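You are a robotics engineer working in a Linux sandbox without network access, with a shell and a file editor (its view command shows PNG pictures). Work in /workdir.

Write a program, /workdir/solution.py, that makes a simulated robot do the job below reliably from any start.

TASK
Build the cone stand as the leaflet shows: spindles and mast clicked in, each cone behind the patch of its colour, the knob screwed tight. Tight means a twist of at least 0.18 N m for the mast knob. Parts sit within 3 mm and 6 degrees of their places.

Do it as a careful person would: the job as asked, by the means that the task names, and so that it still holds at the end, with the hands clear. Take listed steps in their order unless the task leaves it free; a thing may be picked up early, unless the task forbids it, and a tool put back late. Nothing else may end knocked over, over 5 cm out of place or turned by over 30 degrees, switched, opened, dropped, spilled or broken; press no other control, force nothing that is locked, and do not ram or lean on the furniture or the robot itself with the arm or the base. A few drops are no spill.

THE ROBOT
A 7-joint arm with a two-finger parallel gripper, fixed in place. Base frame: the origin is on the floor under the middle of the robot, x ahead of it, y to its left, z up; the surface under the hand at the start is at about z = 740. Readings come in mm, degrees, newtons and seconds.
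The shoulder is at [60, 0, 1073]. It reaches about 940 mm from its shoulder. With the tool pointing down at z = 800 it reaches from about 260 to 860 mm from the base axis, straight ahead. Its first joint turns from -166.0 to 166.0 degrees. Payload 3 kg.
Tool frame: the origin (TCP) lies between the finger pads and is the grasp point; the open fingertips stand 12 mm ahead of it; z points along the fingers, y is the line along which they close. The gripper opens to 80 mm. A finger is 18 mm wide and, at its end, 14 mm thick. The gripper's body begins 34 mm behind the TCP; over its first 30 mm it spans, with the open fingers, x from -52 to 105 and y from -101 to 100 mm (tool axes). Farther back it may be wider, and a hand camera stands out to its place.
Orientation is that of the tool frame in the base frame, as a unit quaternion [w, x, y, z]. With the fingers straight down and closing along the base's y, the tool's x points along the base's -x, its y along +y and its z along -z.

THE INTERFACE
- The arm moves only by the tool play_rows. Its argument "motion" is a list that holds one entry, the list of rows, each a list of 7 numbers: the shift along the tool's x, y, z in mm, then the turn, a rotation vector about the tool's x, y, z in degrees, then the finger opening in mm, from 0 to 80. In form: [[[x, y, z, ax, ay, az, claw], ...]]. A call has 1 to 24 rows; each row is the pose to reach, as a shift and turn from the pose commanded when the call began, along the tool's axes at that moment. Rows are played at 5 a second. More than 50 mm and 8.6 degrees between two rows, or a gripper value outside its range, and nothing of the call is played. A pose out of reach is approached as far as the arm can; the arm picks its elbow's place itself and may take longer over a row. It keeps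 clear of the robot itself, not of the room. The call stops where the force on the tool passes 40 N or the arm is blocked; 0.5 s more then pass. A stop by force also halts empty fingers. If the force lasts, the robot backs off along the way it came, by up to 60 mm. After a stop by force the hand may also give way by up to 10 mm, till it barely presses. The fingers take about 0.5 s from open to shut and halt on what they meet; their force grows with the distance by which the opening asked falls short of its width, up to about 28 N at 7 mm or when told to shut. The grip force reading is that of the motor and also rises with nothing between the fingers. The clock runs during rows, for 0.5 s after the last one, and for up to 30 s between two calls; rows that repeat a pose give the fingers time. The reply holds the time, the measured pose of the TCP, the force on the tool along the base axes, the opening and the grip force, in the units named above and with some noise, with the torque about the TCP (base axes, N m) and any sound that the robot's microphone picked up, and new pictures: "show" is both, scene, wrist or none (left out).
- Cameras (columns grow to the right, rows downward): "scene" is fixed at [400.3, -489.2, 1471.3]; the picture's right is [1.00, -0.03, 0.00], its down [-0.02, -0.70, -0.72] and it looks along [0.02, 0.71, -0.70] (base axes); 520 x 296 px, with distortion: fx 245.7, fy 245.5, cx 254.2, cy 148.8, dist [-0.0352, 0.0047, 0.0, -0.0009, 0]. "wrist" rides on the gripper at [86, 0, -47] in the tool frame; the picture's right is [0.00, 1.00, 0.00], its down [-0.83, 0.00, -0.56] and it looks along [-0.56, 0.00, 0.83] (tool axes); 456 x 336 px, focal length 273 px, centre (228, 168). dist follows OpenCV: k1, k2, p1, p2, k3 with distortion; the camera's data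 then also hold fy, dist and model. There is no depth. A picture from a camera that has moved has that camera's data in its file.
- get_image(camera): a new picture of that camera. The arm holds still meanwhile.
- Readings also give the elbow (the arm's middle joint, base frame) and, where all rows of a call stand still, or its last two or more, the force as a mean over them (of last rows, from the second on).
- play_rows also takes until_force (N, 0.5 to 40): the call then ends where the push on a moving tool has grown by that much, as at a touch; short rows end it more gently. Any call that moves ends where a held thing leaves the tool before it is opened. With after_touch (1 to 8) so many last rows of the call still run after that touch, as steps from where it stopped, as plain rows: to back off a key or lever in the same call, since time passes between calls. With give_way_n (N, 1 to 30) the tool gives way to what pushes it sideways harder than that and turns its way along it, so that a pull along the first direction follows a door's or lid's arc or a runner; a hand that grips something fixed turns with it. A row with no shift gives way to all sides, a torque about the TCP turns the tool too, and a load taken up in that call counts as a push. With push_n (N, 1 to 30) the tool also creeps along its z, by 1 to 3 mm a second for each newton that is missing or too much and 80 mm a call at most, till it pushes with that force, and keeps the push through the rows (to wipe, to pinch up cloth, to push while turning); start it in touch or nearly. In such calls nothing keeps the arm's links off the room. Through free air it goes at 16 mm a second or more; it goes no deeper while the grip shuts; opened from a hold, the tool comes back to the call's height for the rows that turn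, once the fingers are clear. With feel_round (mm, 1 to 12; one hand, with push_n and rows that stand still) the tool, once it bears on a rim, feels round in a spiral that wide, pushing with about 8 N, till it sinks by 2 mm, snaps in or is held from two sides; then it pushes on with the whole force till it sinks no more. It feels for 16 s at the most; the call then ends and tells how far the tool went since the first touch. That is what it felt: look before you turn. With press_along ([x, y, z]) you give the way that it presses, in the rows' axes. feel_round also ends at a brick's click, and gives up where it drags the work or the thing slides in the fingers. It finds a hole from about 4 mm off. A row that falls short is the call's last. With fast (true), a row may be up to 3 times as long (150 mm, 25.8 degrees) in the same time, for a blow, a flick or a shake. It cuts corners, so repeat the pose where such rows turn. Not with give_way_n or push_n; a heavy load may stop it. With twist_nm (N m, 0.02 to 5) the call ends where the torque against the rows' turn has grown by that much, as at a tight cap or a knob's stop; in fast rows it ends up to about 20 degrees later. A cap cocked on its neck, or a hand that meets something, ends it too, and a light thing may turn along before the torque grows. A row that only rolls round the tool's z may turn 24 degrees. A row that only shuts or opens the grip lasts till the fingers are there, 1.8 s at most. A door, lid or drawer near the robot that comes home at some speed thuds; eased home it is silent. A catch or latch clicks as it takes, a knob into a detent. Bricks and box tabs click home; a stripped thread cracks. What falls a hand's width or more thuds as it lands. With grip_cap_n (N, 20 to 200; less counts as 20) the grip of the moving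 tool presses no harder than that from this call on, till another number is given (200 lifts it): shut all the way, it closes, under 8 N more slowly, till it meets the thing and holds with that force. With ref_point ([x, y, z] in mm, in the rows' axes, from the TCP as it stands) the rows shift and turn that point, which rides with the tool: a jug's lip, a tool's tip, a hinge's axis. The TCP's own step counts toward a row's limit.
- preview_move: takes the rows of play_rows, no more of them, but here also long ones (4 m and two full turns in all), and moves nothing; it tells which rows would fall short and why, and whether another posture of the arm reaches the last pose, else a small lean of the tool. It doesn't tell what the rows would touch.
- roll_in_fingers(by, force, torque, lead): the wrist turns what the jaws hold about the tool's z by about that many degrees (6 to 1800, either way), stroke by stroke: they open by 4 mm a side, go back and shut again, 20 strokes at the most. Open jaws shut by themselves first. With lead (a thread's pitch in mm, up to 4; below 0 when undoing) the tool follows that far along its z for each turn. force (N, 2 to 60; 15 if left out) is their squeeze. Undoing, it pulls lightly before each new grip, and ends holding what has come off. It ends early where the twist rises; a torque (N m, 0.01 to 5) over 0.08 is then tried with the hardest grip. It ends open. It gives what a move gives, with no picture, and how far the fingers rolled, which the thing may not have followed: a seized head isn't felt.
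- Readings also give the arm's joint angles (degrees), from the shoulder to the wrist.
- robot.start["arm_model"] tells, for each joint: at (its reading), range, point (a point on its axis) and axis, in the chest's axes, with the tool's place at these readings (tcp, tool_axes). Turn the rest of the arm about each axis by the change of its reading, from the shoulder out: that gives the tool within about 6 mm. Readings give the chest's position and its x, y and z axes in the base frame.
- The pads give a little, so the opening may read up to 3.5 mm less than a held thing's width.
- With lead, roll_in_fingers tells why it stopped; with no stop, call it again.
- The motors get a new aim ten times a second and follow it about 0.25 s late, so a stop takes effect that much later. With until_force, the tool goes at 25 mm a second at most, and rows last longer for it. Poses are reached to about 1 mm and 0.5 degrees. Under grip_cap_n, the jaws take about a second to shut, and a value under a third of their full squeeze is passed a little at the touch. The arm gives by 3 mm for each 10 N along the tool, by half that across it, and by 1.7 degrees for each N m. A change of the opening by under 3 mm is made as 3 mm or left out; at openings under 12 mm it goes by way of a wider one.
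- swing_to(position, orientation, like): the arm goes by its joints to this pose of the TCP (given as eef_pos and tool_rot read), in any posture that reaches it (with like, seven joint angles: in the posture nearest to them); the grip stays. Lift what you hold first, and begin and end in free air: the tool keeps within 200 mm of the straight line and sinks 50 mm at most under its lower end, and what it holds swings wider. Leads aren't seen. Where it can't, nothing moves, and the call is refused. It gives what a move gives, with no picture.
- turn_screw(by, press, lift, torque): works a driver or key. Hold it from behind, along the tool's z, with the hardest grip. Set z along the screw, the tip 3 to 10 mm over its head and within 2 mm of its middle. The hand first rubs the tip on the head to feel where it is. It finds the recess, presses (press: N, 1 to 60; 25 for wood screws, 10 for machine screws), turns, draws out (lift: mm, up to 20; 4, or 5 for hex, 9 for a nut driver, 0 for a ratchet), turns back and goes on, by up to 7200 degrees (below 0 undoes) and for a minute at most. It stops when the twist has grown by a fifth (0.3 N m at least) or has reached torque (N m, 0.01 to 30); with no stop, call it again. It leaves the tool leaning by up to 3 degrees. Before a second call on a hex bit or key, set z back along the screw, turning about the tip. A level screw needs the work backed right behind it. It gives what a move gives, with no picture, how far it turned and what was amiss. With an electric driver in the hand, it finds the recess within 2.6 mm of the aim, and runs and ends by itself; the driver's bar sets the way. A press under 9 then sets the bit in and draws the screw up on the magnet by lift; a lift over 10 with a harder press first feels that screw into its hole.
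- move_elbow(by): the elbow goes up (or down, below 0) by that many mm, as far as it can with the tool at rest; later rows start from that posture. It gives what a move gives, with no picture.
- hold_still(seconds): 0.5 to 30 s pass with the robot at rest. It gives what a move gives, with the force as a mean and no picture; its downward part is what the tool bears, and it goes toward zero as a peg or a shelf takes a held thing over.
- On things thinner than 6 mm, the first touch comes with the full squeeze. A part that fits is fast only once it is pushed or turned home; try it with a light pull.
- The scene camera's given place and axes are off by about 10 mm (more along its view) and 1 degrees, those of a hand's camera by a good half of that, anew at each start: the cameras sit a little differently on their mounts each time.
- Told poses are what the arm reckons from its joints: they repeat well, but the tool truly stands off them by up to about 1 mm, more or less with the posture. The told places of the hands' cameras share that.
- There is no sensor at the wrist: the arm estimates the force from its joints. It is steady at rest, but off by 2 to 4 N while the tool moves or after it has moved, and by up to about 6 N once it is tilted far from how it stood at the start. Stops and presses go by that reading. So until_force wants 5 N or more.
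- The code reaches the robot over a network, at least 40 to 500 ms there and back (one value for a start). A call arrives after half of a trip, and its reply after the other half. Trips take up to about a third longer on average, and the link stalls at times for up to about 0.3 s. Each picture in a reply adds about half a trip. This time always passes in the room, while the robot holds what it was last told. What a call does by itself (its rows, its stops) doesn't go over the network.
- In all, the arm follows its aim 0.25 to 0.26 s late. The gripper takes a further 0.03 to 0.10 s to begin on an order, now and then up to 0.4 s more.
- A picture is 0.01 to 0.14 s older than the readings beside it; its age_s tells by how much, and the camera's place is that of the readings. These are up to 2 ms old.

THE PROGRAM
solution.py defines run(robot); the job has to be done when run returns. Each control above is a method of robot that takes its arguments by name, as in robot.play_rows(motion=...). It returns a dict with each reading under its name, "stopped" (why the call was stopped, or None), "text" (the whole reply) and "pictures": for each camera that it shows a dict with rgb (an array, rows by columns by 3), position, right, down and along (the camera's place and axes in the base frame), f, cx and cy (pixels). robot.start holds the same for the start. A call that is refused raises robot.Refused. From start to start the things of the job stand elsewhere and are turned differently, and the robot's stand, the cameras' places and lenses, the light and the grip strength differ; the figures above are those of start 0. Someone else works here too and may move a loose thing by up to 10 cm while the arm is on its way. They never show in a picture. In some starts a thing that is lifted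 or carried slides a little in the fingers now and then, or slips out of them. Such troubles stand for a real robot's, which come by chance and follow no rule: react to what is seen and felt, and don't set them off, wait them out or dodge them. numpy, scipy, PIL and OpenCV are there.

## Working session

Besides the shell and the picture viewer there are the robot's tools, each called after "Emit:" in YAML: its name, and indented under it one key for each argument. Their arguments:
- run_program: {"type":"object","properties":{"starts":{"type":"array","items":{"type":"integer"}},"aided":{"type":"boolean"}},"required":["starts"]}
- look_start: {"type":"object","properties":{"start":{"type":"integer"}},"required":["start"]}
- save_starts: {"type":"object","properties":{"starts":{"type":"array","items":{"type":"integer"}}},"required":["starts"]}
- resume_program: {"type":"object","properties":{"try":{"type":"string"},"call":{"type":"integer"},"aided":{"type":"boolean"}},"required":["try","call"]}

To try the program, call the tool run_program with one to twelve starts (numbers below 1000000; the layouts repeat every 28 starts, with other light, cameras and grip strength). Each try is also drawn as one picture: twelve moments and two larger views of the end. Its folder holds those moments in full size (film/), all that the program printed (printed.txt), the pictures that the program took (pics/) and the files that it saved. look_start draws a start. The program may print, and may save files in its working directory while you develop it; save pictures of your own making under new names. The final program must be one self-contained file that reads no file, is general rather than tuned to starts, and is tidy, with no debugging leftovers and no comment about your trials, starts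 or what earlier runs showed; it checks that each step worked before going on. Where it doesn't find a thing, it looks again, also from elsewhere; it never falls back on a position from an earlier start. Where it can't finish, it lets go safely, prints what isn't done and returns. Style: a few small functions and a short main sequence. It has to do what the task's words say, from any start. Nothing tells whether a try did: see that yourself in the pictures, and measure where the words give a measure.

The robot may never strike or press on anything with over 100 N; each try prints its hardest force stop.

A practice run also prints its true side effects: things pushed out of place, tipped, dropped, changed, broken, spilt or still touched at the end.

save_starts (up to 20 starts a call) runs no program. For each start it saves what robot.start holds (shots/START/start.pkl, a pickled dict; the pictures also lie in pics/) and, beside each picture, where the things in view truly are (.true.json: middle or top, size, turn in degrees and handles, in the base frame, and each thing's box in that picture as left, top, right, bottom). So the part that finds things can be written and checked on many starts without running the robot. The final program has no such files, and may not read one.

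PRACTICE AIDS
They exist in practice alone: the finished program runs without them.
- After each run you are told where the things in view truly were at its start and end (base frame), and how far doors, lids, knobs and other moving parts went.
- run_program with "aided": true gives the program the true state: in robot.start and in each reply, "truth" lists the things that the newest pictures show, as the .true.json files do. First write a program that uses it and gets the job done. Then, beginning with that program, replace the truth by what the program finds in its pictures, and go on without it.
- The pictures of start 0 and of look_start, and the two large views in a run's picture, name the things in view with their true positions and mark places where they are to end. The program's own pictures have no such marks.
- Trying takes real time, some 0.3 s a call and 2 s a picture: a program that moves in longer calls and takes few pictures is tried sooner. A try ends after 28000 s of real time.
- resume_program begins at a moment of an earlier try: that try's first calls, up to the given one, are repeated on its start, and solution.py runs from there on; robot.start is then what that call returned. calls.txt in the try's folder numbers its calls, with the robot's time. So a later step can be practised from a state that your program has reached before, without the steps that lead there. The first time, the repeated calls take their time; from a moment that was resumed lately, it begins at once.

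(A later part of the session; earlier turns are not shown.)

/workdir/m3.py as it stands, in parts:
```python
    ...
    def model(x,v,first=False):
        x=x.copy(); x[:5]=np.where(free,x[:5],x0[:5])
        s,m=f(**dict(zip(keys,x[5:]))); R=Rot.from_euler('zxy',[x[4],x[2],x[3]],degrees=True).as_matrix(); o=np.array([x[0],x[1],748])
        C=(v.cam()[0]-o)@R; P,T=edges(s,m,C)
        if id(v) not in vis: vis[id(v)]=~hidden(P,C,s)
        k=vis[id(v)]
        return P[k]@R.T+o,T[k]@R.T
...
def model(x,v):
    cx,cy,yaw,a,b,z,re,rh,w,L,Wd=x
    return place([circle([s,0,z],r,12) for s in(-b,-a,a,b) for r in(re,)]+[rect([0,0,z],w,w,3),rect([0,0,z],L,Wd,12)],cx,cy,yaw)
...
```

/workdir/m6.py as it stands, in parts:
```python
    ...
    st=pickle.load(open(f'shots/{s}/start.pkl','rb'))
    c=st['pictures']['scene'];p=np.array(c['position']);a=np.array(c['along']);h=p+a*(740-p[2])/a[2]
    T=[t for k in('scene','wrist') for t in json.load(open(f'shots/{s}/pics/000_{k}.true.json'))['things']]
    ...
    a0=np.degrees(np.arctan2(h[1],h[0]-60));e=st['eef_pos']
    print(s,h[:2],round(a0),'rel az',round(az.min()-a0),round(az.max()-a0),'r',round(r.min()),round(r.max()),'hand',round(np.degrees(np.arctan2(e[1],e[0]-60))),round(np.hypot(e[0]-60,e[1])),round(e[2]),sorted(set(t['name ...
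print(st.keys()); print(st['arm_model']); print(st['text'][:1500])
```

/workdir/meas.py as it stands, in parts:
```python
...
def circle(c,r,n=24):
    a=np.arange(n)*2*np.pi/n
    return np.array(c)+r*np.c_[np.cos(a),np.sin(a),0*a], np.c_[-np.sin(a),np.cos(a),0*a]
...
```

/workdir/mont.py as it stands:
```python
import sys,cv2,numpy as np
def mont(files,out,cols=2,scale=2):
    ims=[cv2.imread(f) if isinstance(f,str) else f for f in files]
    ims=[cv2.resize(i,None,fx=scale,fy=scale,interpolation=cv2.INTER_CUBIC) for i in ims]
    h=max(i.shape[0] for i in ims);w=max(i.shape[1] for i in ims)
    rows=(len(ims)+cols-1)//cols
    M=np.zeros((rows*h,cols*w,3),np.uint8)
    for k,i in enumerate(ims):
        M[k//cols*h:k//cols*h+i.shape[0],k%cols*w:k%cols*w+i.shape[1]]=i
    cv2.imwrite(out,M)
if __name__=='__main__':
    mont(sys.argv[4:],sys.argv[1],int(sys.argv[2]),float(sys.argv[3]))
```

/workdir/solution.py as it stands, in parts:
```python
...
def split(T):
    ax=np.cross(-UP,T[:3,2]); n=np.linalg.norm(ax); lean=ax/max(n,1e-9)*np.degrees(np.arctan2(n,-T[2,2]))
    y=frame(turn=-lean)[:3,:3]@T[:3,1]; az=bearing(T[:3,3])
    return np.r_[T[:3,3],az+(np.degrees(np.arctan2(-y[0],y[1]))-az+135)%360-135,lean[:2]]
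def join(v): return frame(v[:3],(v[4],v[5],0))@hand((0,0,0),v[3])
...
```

View /workdir/v/a.png

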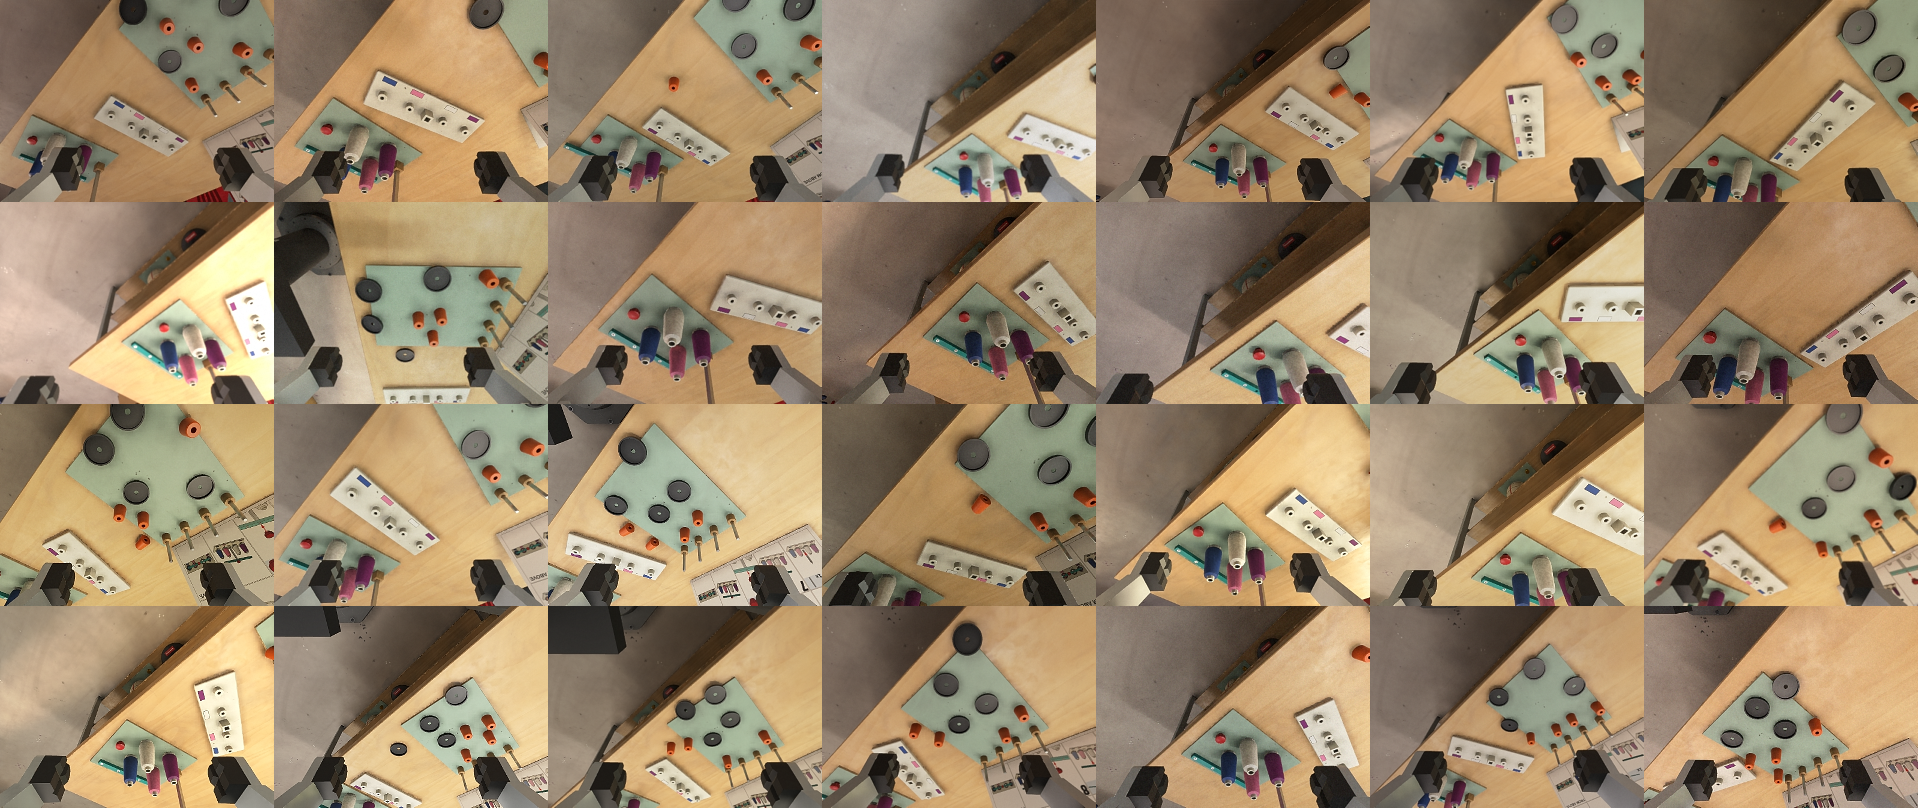

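```bash
cd /workdir && mkdir -p src && cat > src/a_geometry.py <<'EOF'
"""Builds the cone stand: spindles, dishes, holders, cones, mast, guide bar and knob.

Every thing is a few simple solids. The hand camera finds it by colour and measures it by
fitting the solids' edges; the same solids keep the hand clear of it. Units: mm, degrees, N.
"""
from collections import namedtuple
from dataclasses import dataclass, replace
from functools import lru_cache

import cv2
import numpy as np
from scipy.spatial.transform import Rotation

UP = np.array([0., 0., 1.])
SHOULDER = np.array([60., 0., 1073.])
TABLE = 740.


class Trouble(Exception):
    """A step did not work; it may be tried again."""


# ---------------------------------------------------------------- frames

def frame(place=(0, 0, 0), turn=(0, 0, 0)):
    """A rigid frame from a place and a rotation vector."""
    result = np.eye(4)
    result[:3, :3] = cv2.Rodrigues(np.radians(np.array(turn, float)))[0]
    result[:3, 3] = place
    return result


def spin(angle):
    return frame(turn=(0, 0, angle))


def raised(pose, height):
    return frame(UP * height) @ pose


def to_world(pose, points):
    return np.asarray(points) @ pose[:3, :3].T + pose[:3, 3]


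def to_local(pose, points):
    return (np.asarray(points) - pose[:3, 3]) @ pose[:3, :3]


def length(vectors):
    return np.linalg.norm(vectors, axis=-1)


def heading(vector):
    return np.degrees(np.arctan2(vector[1], vector[0]))


def tilt_of(pose):
    """The angle between a frame's z and the vertical."""
    return np.degrees(np.arccos(np.clip(pose[2, 2], -1, 1)))


def hand_pose(place, yaw, tilt=0):
    """The tool pointing down, then leaning by tilt towards yaw, the way that its camera looks."""
    return frame(place, (0, 0, yaw)) @ frame(turn=(0, 180 - tilt, 0))


EOF
cat > src/b_parts.py <<'EOF'
# ---------------------------------------------------------------- shapes

Solid = namedtuple('Solid', 'round low high a b x y')


def peg(low, high, radius, top_radius=None, x=0):
    return Solid(True, low, high, radius, top_radius or radius, x, 0)


def box(low, high, long, wide, x=0, y=0):
    return Solid(False, low, high, long / 2, wide / 2, x, y)


def distance(solids, points):
    """How far points lie outside the solids; negative inside."""
    nearest = np.full(points.shape[:-1], np.inf)
    for s in solids:
        x, y, z = abs(points[..., 0] - s.x), abs(points[..., 1] - s.y), points[..., 2]
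        if s.round:
            side = np.hypot(x, y) - s.a - (s.b - s.a) * np.clip((z - s.low) / (s.high - s.low), 0, 1)
        else:
            side = np.maximum(x - s.a, y - s.b)
        nearest = np.minimum(nearest, np.maximum(side, np.maximum(s.low - z, z - s.high)))
    return nearest


def rim(s, z, step):
    """Points round a solid at height z, about step apart, and the tangents there."""
    if s.round:
        radius = np.interp(z, (s.low, s.high), (s.a, s.b))
        angles = np.linspace(0, 2 * np.pi, 6 + int(2 * np.pi * radius / step), endpoint=False)
        way = np.c_[np.cos(angles), np.sin(angles), 0 * angles]
        return radius * way + (s.x, s.y, z), way[:, [1, 0, 2]] * (-1, 1, 0)
    ends = corners(s, z)
    return joined(segment(ends[k - 1], ends[k], step) for k in range(4))


def corners(s, z):
    return np.array([(s.x + i * s.a, s.y + j * s.b, z) for i, j in ((1, 1), (-1, 1), (-1, -1), (1, -1))])


def segment(start, end, step):
    count = 1 + int(length(end - start) / step)
    shares = (np.arange(count)[:, None] + .5) / count
    return start + shares * (end - start), np.tile((end - start) / length(end - start), (count, 1))


def joined(pieces):
    return tuple(np.concatenate(part) for part in zip(*pieces))


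def edges(s, eye, step):
    """The rims and the sides of a solid as seen from eye: points and tangents."""
    if s.round:
        towards = eye[:2] - (s.x, s.y)
        radius = s.a + (s.b - s.a) * (eye[2] - s.low) / (s.high - s.low)
        angles = np.radians(heading(towards)) + np.arccos(np.clip(radius / length(towards), -1, 1)) * np.array([-1, 1])
        way = np.c_[np.cos(angles), np.sin(angles), 0 * angles]
        sides = zip(s.a * way + (s.x, s.y, s.low), s.b * way + (s.x, s.y, s.high))
    else:
        sides = zip(corners(s, s.low), corners(s, s.high))
    return joined([rim(s, s.low, step), rim(s, s.high, step)] + [segment(a, b, step) for a, b in sides])


@lru_cache(maxsize=None)
def skin(solids, step=5):
    """Points all over the solids."""
    points = []
    for s in solids:
        points += [rim(s, z, step)[0] for z in np.linspace(s.low, s.high, 2 + int((s.high - s.low) / step))]
        xs, ys = (np.linspace(-half, half, 2 + int(2 * half / step)) for half in (s.b if s.round else s.a, s.b))
        top = np.array([(s.x + x, s.y + y, s.high) for x in xs for y in ys])
        points.append(top[distance([s], top) < .01])
    return np.concatenate(points)


# ---------------------------------------------------------------- the things

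@dataclass(frozen=True)
class Kind:
    name: str
    colour: object      # what the first solid looks like: 'thin', 'white', 'dark' or (hue, spread, least saturation)
    solids: tuple
    marks: tuple = ()   # holes and prints on faces that look up
    stand: tuple = ()   # the fixture in which it waits on its board
    repeat: int = 0     # the turn about its axis after which it is the same; 0 if round
    rests: tuple = (0,)  # the tilts at which it may lie
    grip: float = 0     # where it is held, above its foot
    width: float = 0    # how thick it is there


SLOTS = (-118, -48, 48, 118)
PATCHES = tuple(box(14, 14, 32, 14, x, -39.2) for x in SLOTS)
BASE = Kind('base', 'white', (box(0, 14, 302, 99), box(14, 40, 22.6, 22.6), *(peg(14, 30, 10.5, x=x) for x in SLOTS)),
            (box(40, 40, 12.6, 12.6), *(peg(30, 30, 4.3, x=x) for x in SLOTS), *PATCHES), repeat=360, grip=33, width=22.6)
SPINDLE = Kind('spindle', 'thin', (peg(0, 80, 4),), stand=(peg(0, 20, 10.8),), rests=(0, 90), grip=68, width=8)
DISH = Kind('dish', 'dark', (peg(0, 9, 28),), (peg(9, 9, 25.5), peg(3, 3, 4.4)), grip=14, width=56)
HOLDER = Kind('holder', (16, 8, .5), (peg(0, 35, 14.3, 10.8),), (peg(35, 35, 4.35),), rests=(0, 96), grip=30, width=24)
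CONE = Kind('cone', None, (peg(14, 91, 25.4, 18.3), peg(0, 14, 21.5), peg(91, 100, 9.4)), (peg(100, 100, 6.7),),
            rests=(0, 95), grip=80, width=40)
MAST = Kind('mast', 'thin', (box(0, 165, 12, 12), box(165, 176.6, 8, 8), peg(176.6, 185, 2.8)),
            stand=(box(0, 27.5, 29.4, 29.4),), repeat=90, rests=(0, 90), grip=155, width=12)
BAR = Kind('guide bar', (178, 16, .35), (box(0, 12, 260, 18),),
           (box(12, 12, 8.6, 8.6), *(peg(12, 12, 5.2, x=x) for x in SLOTS)), repeat=180, grip=14, width=18)
KNOB = Kind('knob', (357, 9, .5), (peg(10, 20.5, 14.5), peg(0, 10, 8)), grip=19, width=29)


class Thing:
    """A thing at a pose; its origin is the middle of its foot."""

    def __init__(self, kind, pose, in_stand=False):
        self.kind, self.pose, self.in_stand = kind, pose, in_stand

    @property
    def solids(self):
        return self.kind.solids + (self.kind.stand if self.in_stand else ())

    @property
    def middle(self):
        return to_world(self.pose, UP * max(s.high for s in self.solids) / 2)

    def points(self):
        return to_world(self.pose, skin(self.solids))

    def distance(self, points):
        return distance(self.solids, to_local(self.pose, points))


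def fingers(gap):
    """The two fingers at an opening, in the tool's frame."""
    return tuple(box(low, high, 18, thick, y=side * (gap + thick) / 2)
                 for side in (-1, 1) for low, high, thick in ((-8, 12.5, 14), (-34, -8, 26)))


PALM = (box(-100, -34, 64, 202), box(-100, -34, 158, 70, x=27), box(-260, -100, 110, 110))


EOF
cat > src/c_vision.py <<'EOF'
# ---------------------------------------------------------------- seeing

CELL = 2.


class Camera:
    """What all pictures share: how the camera sits off its told mount, and its white."""

    def __init__(self):
        self.error = np.eye(4)
        self.white = np.ones(3, np.float32)


class View:
    """One picture of the hand camera."""

    def __init__(self, picture, camera, tool, gap):
        self.rgb, self.camera, self.tool, self.gap = picture['rgb'], camera, tool, gap
        self.image = self.rgb.astype(np.float32)
        self.told = frame(picture['position'])
        self.told[:3, :3] = Rotation.from_matrix(np.c_[picture['right'], picture['down'], picture['along']]).as_matrix()
        self.f, self.centre = picture['f'], np.array([picture['cx'], picture['cy']]) - .5

    @property
    def pose(self):
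        return self.told @ self.camera.error

    def project(self, points):
        seen = to_local(self.pose, points)
        return self.f * seen[..., :2] / np.maximum(seen[..., 2:], 1) + self.centre

    def free(self):
        """The pixels that the fingers leave free."""
        mask = np.zeros(self.rgb.shape[:2], np.uint8)
        mask[3:-3, 3:-3] = 1
        for s in fingers(self.gap):
            s = s._replace(a=s.a + 2, b=s.b + 1)
            ends = to_world(self.tool, np.r_[corners(s, s.low), corners(s, s.high + 2)])
            cv2.fillConvexPoly(mask, cv2.convexHull(self.project(ends).astype(np.int32)), 0)
        return mask

    def shows(self, points):
        return sample(self.free(), self.project(points)[None])[0] > 0

    def likeness(self, colour):
        """How much each pixel looks like the colour, from 0 to 1."""
        if colour == 'thin':
            ground = cv2.medianBlur(self.rgb, 31).astype(np.float32)
            return ramp(length(self.image - ground) / (length(ground) + 30), .08, .2)
        balanced = cv2.GaussianBlur(self.image, (0, 0), .8) / self.camera.white
        hue, saturation, value = cv2.split(cv2.cvtColor(balanced, cv2.COLOR_RGB2HSV))
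        value /= np.percentile(value[::4, ::4], 90)
        if colour == 'white':
            return ramp(saturation, .3, .2) * ramp(value, .45, .65) * (1 - self.likeness('board'))
        if colour == 'dark':
            return ramp(saturation, .4, .25) * ramp(value, .7, .5)
        if colour == 'board':
            return ramp(abs(hue - 140), 55, 35) * ramp(saturation, .06, .11) * ramp(saturation, .42, .32)
        middle, spread, least = colour
        return ramp(abs((hue - middle + 180) % 360 - 180), 1.5 * spread, .75 * spread) * ramp(saturation, least - .1, least + .05)


def ramp(values, nothing, full):
    return np.clip((values - nothing) / (full - nothing), 0, 1)


def sample(image, pixels, how=cv2.INTER_NEAREST):
    return cv2.remap(image, pixels.astype(np.float32), None, how)


def hidden(points, eye, things, start=.8):
    """Which points the things hide from eye."""
    way = (eye - points) / length(eye - points)[:, None]
    rays = points + way * (start + np.linspace(0, 1, 40) ** 1.7 * 180)[:, None, None]
    covered = np.zeros(len(points), bool)
    for thing in things:
        if thing.distance(rays[::3, ::5]).min() < 25:
            covered |= (thing.distance(rays) < -.1).any(0)
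    return covered


def outline(thing, view, others):
    """The edges of a thing that a view should show: points and tangents in the thing's frame."""
    eye = view.pose[:3, 3]
    local = to_local(thing.pose, eye)
    step = max(2.5, length(eye - thing.middle) / 70)
    pieces = [(edges(s, local, step * (1 + max(s.a, s.b) / 50)), .8) for s in thing.solids]
    pieces += [(rim(s, s.high, step), 10) for s in thing.kind.marks if local[2] > s.high + .25 * length(local)]
    points, tangents = joined(piece for piece, _ in pieces)
    start = np.concatenate([np.full(len(piece[0]), start) for piece, start in pieces])
    keep = view.shows(to_world(thing.pose, points))
    if keep.any():
        world = to_world(thing.pose, points[keep])
        world += (start[keep] - .8)[:, None] * (eye - world) / length(eye - world)[:, None]
        keep[keep] = ~hidden(world, eye, [thing, *others])
    return points[keep], tangents[keep]


def nearest_edges(view, points, tangents, span):
    """Looks across each model edge for the picture's edge: where it is, its normal, whether there is one."""
    pixels = view.project(points)
    along = view.project(points + .1 * tangents) - pixels
    normals = along[:, ::-1] * (1, -1) / (length(along)[:, None] + 1e-9)
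    steps = np.arange(-span - 1.5, span + 1.6, .25)
    profile = sample(view.image, pixels[:, None] + normals[:, None] * steps[:, None], cv2.INTER_CUBIC)
    slope, steps = length(profile[:, 4:] - profile[:, :-4]), steps[2:-2]
    peak = slope >= cv2.dilate(slope, np.ones((1, 7)))
    best = np.argmax(peak * np.sqrt(slope) * np.exp(-(steps / span) ** 2) * (abs(steps) <= span), axis=1)
    strength = slope[np.arange(len(best)), best]
    weights = (abs(steps - steps[best, None]) <= 1) * np.maximum(slope - strength[:, None] / 2, 0) + 1e-9
    return pixels + normals * ((weights @ steps) / weights.sum(1))[:, None], normals, (strength > 8) & (best > 0)


def misfit(view, points, pixels, normals, axes):
    """Edge distances in pixels, and how they change as the thing moves about axes or the camera on its mount."""
    seen = to_local(view.pose, points)
    pull = view.f / seen[:, 2:] * np.c_[normals, -(normals * seen[:, :2]).sum(1) / seen[:, 2]]
    push = pull @ view.pose[:3, :3].T @ axes[:3, :3]
    change = np.c_[push, np.radians(np.cross(to_local(axes, points), push)), -pull, -np.radians(np.cross(seen, pull))]
    return ((view.project(points) - pixels) * normals).sum(1), change


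def fit(thing, views, others, doubt, spans=(5, 3, 2), axes=None, mount=(0,) * 6):
    """Moves a thing onto its edges in the views; returns the share of its edges that are then met.

    doubt says how far it may be off along and about axes (upright ones at its middle if left out),
    mount the same for the camera on its mount.
    """
    axes = frame(thing.middle) if axes is None else axes
    start, camera = np.linalg.inv(axes) @ thing.pose, views[0].camera
    error, scale, moved = camera.error, np.r_[doubt, mount], np.zeros(12)
    others = [other for other in others if other is not thing]
    views = [view for view in views if view.shows(thing.points()[::7]).mean() > .15]
    for stage, span in enumerate(spans):
        if stage in (0, len(spans) - 1):
            models = [(view, *outline(thing, view, others)) for view in views]
            models = [model for model in models if len(model[1]) > 7]
        if not models:
            return 0
        found = [nearest_edges(view, to_world(thing.pose, points), tangents @ thing.pose[:3, :3].T, span)
                 for view, points, tangents in models]
        there = np.concatenate([edge[2] for edge in found])
        for _ in range(4):
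            off, change = joined(misfit(view, to_world(thing.pose, points), *edge[:2], axes)
                                 for (view, points, _), edge in zip(models, found))
            weights, change = there / (1 + (off / (span / 4)) ** 2) / 2, change * scale
            moved -= np.linalg.solve(change.T * weights @ change + np.eye(12), change.T @ (weights * off) + moved)
            shifts = (moved * scale).reshape(4, 3)
            thing.pose, camera.error = axes @ frame(*shifts[:2]) @ start, error @ frame(*shifts[2:])
    leeway = np.concatenate([np.full(len(points), .5 + .35 * view.f / length(view.pose[:3, 3] - thing.middle))
                             for view, points, _ in models])
    return np.mean(there & (abs(off) < leeway))


class Tally:
    """What the views agree on: how much each place over a square of the table looks like a colour."""

    def __init__(self, views, colour, centre, radius):
        self.views, self.corner, self.size = views, np.asarray(centre)[:2] - radius, int(2 * radius / CELL)
        self.maps = [np.dstack([view.likeness(colour), np.ones_like(view.image[..., 0])]) * view.free()[..., None]
                     for view in views]

    def level(self, z):
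        total = np.zeros((self.size, self.size, 2), np.float32)
        for view, both in zip(self.views, self.maps):
            lens = np.array([[view.f, 0, view.centre[0]], [0, view.f, view.centre[1]], [0, 0, 1]])
            plane = np.array([[CELL, 0, self.corner[0]], [0, CELL, self.corner[1]], [0, 0, z], [0, 0, 1]])
            total += cv2.warpPerspective(both, lens @ np.linalg.inv(view.pose)[:3] @ plane, total.shape[:2],
                                         flags=cv2.INTER_LINEAR | cv2.WARP_INVERSE_MAP)
        return total[..., 0] / np.maximum(total[..., 1], 1.5)

    def guesses(self, kind, tilt, ground, most):
        """The likeliest poses of a thing that lies at this tilt."""
        body = kind.solids[:1]
        rest = frame(turn=(0, tilt, 0))
        rest[:3, 3] -= to_world(rest, skin(body)).mean(0) * (1, 1, 0)
        rest[2, 3] += ground - to_world(rest, skin(kind.solids))[:, 2].min()
        points = to_world(rest, skin(body))
        heights = np.interp((.3, .6, .9), (0, 1), (points[:, 2].min(), points[:, 2].max()))
        levels = [self.level(z) for z in heights]
        radius = length(points[:, :2]).max()
        cells = np.arange(-int(radius / CELL) - 7, int(radius / CELL) + 8) * CELL
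        grid = np.stack(np.meshgrid(cells, cells, heights), -1)
        yaws = np.arange(0, 180, np.clip(600 / radius, 4, 15)) if tilt or radius > 50 else [0]
        best, best_yaw = np.zeros_like(levels[0]), np.zeros_like(levels[0])
        for yaw in yaws:
            outside = distance(body, to_local(spin(yaw) @ rest, grid))
            inner, ring = outside < 0, (outside > 4) & (outside < 12)
            kernel = (inner / inner.sum() - ring / ring.sum()).astype(np.float32)
            score = sum(cv2.filter2D(level, -1, kernel[..., k]) for k, level in enumerate(levels))
            best_yaw[score > best], best = yaw, np.maximum(best, score)
        peaks = np.argwhere((best > .2) & (best == cv2.dilate(best, np.ones((15, 15)))))
        for row, column in sorted(peaks, key=lambda peak: -best[tuple(peak)])[:most]:
            place = np.r_[self.corner + CELL * np.array([column, row]), 0]
            turns = (0, 180) if tilt or kind.repeat == 360 else (0, 30, 60) if kind.repeat == 90 else (0,)
            for turn in turns:
                yield best[row, column], frame(place, (0, 0, best_yaw[row, column] + turn)) @ rest


EOF
cat > off.py <<'EOF'
import pickle,glob,sys,time
exec(''.join(open(f).read() for f in sorted(glob.glob('src/[abc]_*.py'))))
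from mont import mont
np.set_printoptions(precision=2,suppress=True,linewidth=200)
def tool_of(l):
    T=frame(l['eef_pos']); T[:3,:3]=Rotation.from_quat(np.roll(l['tool_rot'],-1)).as_matrix(); return T
def load(f):
    L=pickle.load(open(f,'rb')); cam=Camera(); T={}
    for n,r,l in L:
        for t in r.get('truth',[]): T[(t['name'],tuple(t['centre']))]=t
    return cam,{n:View(r['pictures']['wrist'],cam,tool_of(l),l['finger_gap']) for n,r,l in L},list(T.values())
def draw(v,things,others=(),sc=2):
    im=cv2.resize(v.rgb[:,:,::-1],None,fx=sc,fy=sc,interpolation=cv2.INTER_CUBIC)
    for c in cv2.findContours(v.free(),cv2.RETR_LIST,cv2.CHAIN_APPROX_SIMPLE)[0]: cv2.polylines(im,[c*sc],True,(255,255,0))
    for t in things:
        P=outline(t,v,[o for o in others if o is not t])[0]
        for u in v.project(to_world(t.pose,P)): cv2.circle(im,tuple(int(round(a)) for a in (u+.5)*sc-.5),1,(0,255,0),-1)
    return im
EOF
cat > t1.py <<'EOF'
from off import *
for f in sorted(glob.glob('runs/011_start*/log.pkl')):
    cam,W,T=load(f); S=[v for n,v in W.items() if n[0]=='s']; C=[v for n,v in W.items() if n[0]=='c']
    t0=time.time(); G=list(Tally(S,'white',(400,300),700).guesses(BASE,0,TABLE,4)); R=[]
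    t1=time.time()
    for s,p in G:
        b=Thing(BASE,p); R.append((fit(b,S,[],(10,10,5,0,0,5),(8,5,3,2)),s,b))
    R.sort(key=lambda r:-r[0]); print(f,[(round(q,2),round(float(s),2)) for q,s,b in R],round(t1-t0,1),round(time.time()-t1,1))
    b=R[0][2]; q=fit(b,S+C,[],(10,10,5,0,0,5),(10,8,5,3,2,2),mount=(6,6,6,1,1,1))
    t=[t for t in T if 'base' in t['name']][0]
    print('  ',round(q,2),b.pose[:3,3],heading(b.pose[:,0]).round(2),t['centre'],t['yaw'],cam.error[:3,3],Rotation.from_matrix(cam.error[:3,:3]).as_rotvec(degrees=True))
    o=''
    for n,v in W.items():
        if n[0] in 'cn':
            c=Thing(BASE,b.pose); q=fit(c,[v],[],(5,5,1,0,0,3)); o+=f' {n}:{q:.2f}{(c.pose-b.pose)[:3,3].round(1)}'
    print('  ',o)
mont([draw(W[n],[b]) for n in('c90','n0','n90','nt')],'v/a.png',2,1)
EOF
python t1.py
```

```text
runs/011_start14/log.pkl [(np.float64(0.85), 0.85), (np.float64(0.65), 0.85), (np.float64(0.2), 0.7), (np.float64(0.18), 0.7), (np.float64(0.16), 0.51), (np.float64(0.15), 0.51), (np.float64(0.15), 0.51), (np.float64(0.15), 0.51)] 2.3 0.4
   0.91 [739.76 265.98 739.85] 29.83 [739.0, 266.0, 760.0] 30.0 [-0.68 -2.27 -4.2 ] [-0.   -0.08 -0.01]
    c180:0.96[ 0.  -0.1 -0.3] c90:0.91[-0.1  0.1 -0.3] c0:0.93[ 0.4  0.1 -0.2] c-90:0.87[-0.2  0.1  0.1] ct:0.96[ 0.1  0.  -0.5] n0:0.90[0.2 0.1 0.2] n90:0.81[-0.3  1.  -0.2] n180:0.94[-0.7  0.2  0.1] nt:0.97[-0.4  0.3  0. ]
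runs/011_start16/log.pkl [(np.float64(0.49), 0.82), (np.float64(0.38), 0.82), (np.float64(0.32), 0.37), (np.float64(0.3), 0.36), (np.float64(0.28), 0.37), (np.float64(0.26), 0.36), (np.float64(0.06), 0.35), (np.float64(0.05), 0.35)] 2.2 0.3
   0.91 [514.94 266.15 740.  ] 62.43 [515.0, 266.0, 760.0] 62.0 [ 1.09 -0.72  0.61] [ 0.01 -0.52 -0.53]
    c180:0.97[-0.  -0.1 -0.1] c90:0.94[-0.1 -0.1  0.2] c0:0.95[0.1 0.  0. ] c-90:0.92[-0.2  0.1  0.2] ct:0.91[ 0.1  0.  -0.1] n0:0.84[-0.1 -0.   1. ] n90:0.85[-0.4 -0.4  0.7] n180:0.94[ 0.1 -0.9  0.2] nt:0.96[ 0.2 -0.7  0.2]
runs/011_start17/log.pkl [(np.float64(0.76), 0.79), (np.float64(0.58), 0.79), (np.float64(0.19), 0.36), (np.float64(0.18), 0.36), (np.float64(0.17), 0.41), (np.float64(0.17), 0.41), (np.float64(0.16), 0.36), (np.float64(0.16), 0.36)] 1.9 0.4
   0.91 [727.22 316.63 739.62] 65.87 [727.0, 316.0, 760.0] 66.0 [ 4.   -1.27 10.13] [-0.08  0.22  0.18]
    c180:0.95[-0.1 -0.  -0.1] c90:0.95[ 0.  -0.1 -0.3] c0:0.94[ 0.   0.1 -0.1] c-90:0.93[-0.1 -0.1 -0.1] ct:0.92[ 0.1  0.  -0.2] n0:0.88[ 0.6 -0.3  0.8] n90:0.88[0.  0.3 0.1] n180:0.88[-0.6 -0.5 -0.1] nt:0.92[-0.3 -0.2 -0.3]
runs/011_start20/log.pkl [(np.float64(0.47), 0.88), (np.float64(0.35), 0.88), (np.float64(0.15), 0.47), (np.float64(0.13), 0.47), (np.float64(0.08), 0.53), (np.float64(0.07), 0.52), (np.float64(0.06), 0.52), (np.float64(0.06), 0.53)] 1.9 0.5
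   0.82 [592.33 268.15 739.09] 34.75 [592.0, 268.0, 760.0] 35.0 [ 3.83  0.5  -0.93] [ 0.01 -0.07 -0.64]
    c180:0.87[-0.1 -0.1 -0.2] c90:0.83[-0.  -0.1 -0.2] c0:0.87[-0.   0.1 -0.1] c-90:0.83[-0.  -0.1 -0.1] ct:0.86[ 0.   0.  -0.4] n0:0.85[ 0.6 -0.   0.1] n90:0.75[-0.3  0.7 -0.3] n180:0.88[-0.3 -0.4  0.1] nt:0.95[-0.  -0.4  0.2]
runs/011_start22/log.pkl [(np.float64(0.85), 0.88), (np.float64(0.65), 0.88), (np.float64(0.23), 0.31), (np.float64(0.22), 0.31), (np.float64(0.17), 0.32), (np.float64(0.15), 0.32), (np.float64(0.04), 0.33), (np.float64(0.04), 0.33)] 1.8 0.2
   0.87 [762.08 293.08 739.14] 45.37 [762.0, 292.0, 760.0] 45.0 [-0.19  3.65 -3.63] [ 0.17  0.2  -0.13]
    c180:0.95[-0.8  1.4 -0.6] c90:0.96[-0.1 -0.1 -0.4] c0:0.94[-0. -0. -0.] c-90:0.89[ 0.1 -0.2 -0. ] ct:0.96[ 0.3  0.1 -0.3] n0:0.91[ 0.1 -0.2  0.5] n90:0.86[-0.5  0.6 -0.2] n180:0.95[-0.8 -1.  -0.7] nt:0.94[-0.3 -0.8 -0.9]
runs/011_start4/log.pkl [(np.float64(0.39), 0.81), (np.float64(0.38), 0.81), (np.float64(0.1), 0.52), (np.float64(0.1), 0.4), (np.float64(0.1), 0.4), (np.float64(0.09), 0.52), (np.float64(0.06), 0.47), (np.float64(0.06), 0.47)] 1.9 0.4
   0.87 [659.84 322.98 739.91] 57.48 [661.0, 321.0, 760.0] 57.0 [-0.49 -1.51 -4.96] [-0.03 -0.24 -0.97]
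    c180:0.95[-0.3  0.9 -0.3] c90:0.94[-0.   0.3 -0.3] c0:0.95[ 0.1  0.3 -0.4] c-90:0.92[ 0.   0.  -0.3] ct:0.95[ 0.5 -1.2 -0.9] n0:0.87[-0.1  0.6 -0.1] n90:0.83[-0.1 -0.5 -0.2] n180:0.93[ 0.5 -1.  -0.5] nt:0.96[ 1.5 -1.  -0.8]
runs/011_start8/log.pkl [(np.float64(0.55), 0.89), (np.float64(0.37), 0.89), (np.float64(0.3), 0.39), (np.float64(0.29), 0.39), (np.float64(0.29), 0.42), (np.float64(0.27), 0.39), (np.float64(0.27), 0.39), (np.float64(0.23), 0.42)] 1.8 0.3
   0.58 [371.73 587.11 738.42] 91.52 [369.0, 584.0, 760.0] 91.0 [-1.73  3.15 -8.51] [ 0.    0.57 -0.19]
    c180:0.39[-0.1  0.5 -0. ] c90:0.90[-0.  -0.1  0.1] c0:0.47[-0.3 -0.1  0.1] c-90:0.26[-2.1 -1.3  0. ] ct:0.33[-1.6 -1.8 -0.1] n0:0.47[-0.  -0.5  0.9] n90:0.83[0.5 0.5 0.4] n180:0.41[-0.6  0.2 -0. ] nt:0.41[-0.6  0.9  0.7]
```

View /workdir/v/a.png

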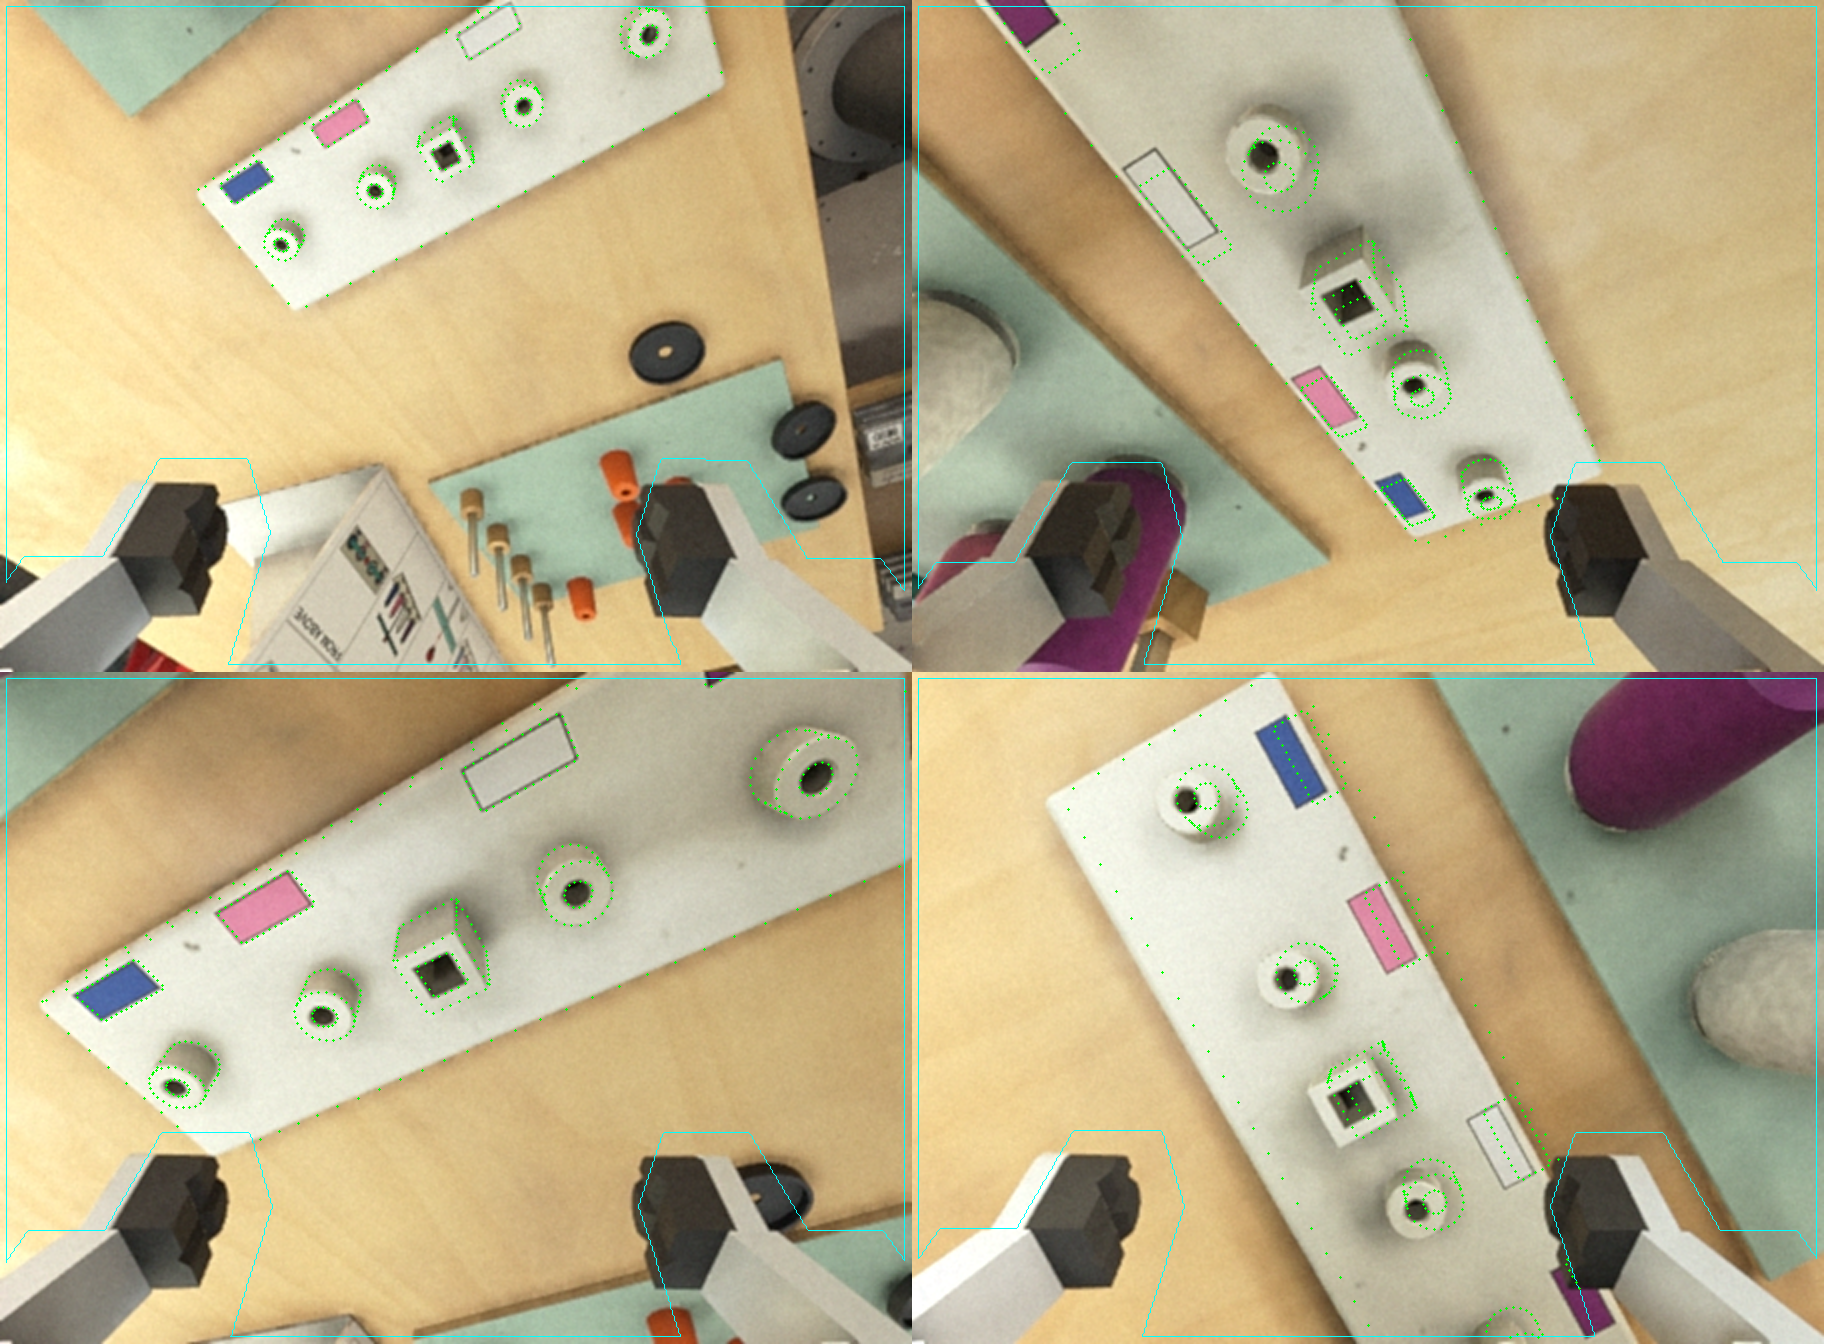

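```bash
cd /workdir && cat > t2.py <<'EOF'
from off import *
for f in sorted(glob.glob('runs/011_start*/log.pkl')):
    L=pickle.load(open(f,'rb')); o=[]
    for n,r,l in L:
        c=r['pictures']['wrist']; o.append(to_local(tool_of(l),c['position']))
    o=np.array(o); m=np.median(o,0); print(f,m,length(o-m).round(1),c.get('age_s'),list(c))
EOF
python t2.py
```

```text
runs/011_start14/log.pkl [ 86.01  -0.   -47.81] [0.4 0.3 0.6 1.2 0.4 0.3 0.2 1.9 0.5 0.8 0.5 0.5 0.7 0.6 2.2 0.7 0.5 0.8 0.5 0.5 0.5 0.5 0.5 0.7 1.2] 0.019 ['position', 'right', 'down', 'along', 'f', 'cx', 'cy', 'age_s', 'rgb']
runs/011_start16/log.pkl [ 86.28   0.19 -47.87] [0.3 0.5 0.3 0.3 0.1 0.1 0.1 0.9 0.1 1.2 0.9 0.7 0.3 0.8 0.3 0.5 0.8 0.4 0.8 0.9 0.6 0.7 0.5 0.8 0.6] 0.043 ['position', 'right', 'down', 'along', 'f', 'cx', 'cy', 'age_s', 'rgb']
runs/011_start17/log.pkl [ 86.12   0.08 -47.82] [0.4 0.5 0.5 0.7 0.1 0.5 0.2 0.8 0.4 0.3 0.4 0.3 0.4 0.4 1.  0.9 0.9 0.3 0.5 0.6 0.1 0.8 0.1 0.6 0.5] 0.051 ['position', 'right', 'down', 'along', 'f', 'cx', 'cy', 'age_s', 'rgb']
runs/011_start20/log.pkl [ 85.79  -0.03 -47.85] [0.2 0.2 1.  0.2 0.8 0.4 0.1 0.5 0.4 0.6 0.5 1.  0.3 1.2 0.3 0.2 0.6 0.6 0.5 0.6 0.6 1.4 0.7 0.3 0.3] 0.068 ['position', 'right', 'down', 'along', 'f', 'cx', 'cy', 'age_s', 'rgb']
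runs/011_start22/log.pkl [ 85.86  -0.07 -48.06] [0.2 0.4 0.6 1.  0.8 0.1 0.4 0.2 0.2 0.3 0.7 1.1 0.5 0.7 0.5 1.  3.1 0.1 0.6 0.3 0.4 0.5 1.  0.4 0.7] 0.08 ['position', 'right', 'down', 'along', 'f', 'cx', 'cy', 'age_s', 'rgb']
runs/011_start4/log.pkl [ 86.    -0.22 -47.98] [0.1 0.1 0.2 0.7 0.5 0.2 0.4 0.5 0.4 0.4 0.6 0.6 0.2 0.2 0.3 0.4 0.5 0.3 0.8 0.6 0.8 0.4 0.2 0.4 1. ] 0.125 ['position', 'right', 'down', 'along', 'f', 'cx', 'cy', 'age_s', 'rgb']
runs/011_start8/log.pkl [ 86.13   0.03 -47.8 ] [0.5 0.2 0.3 0.3 0.5 0.9 0.3 1.4 0.7 0.6 0.5 0.3 0.9 0.8 0.1 0.7 0.5 0.3 0.4 0.9 0.6 0.2 0.4 0.8 0.2] 0.021 ['position', 'right', 'down', 'along', 'f', 'cx', 'cy', 'age_s', 'rgb']
```

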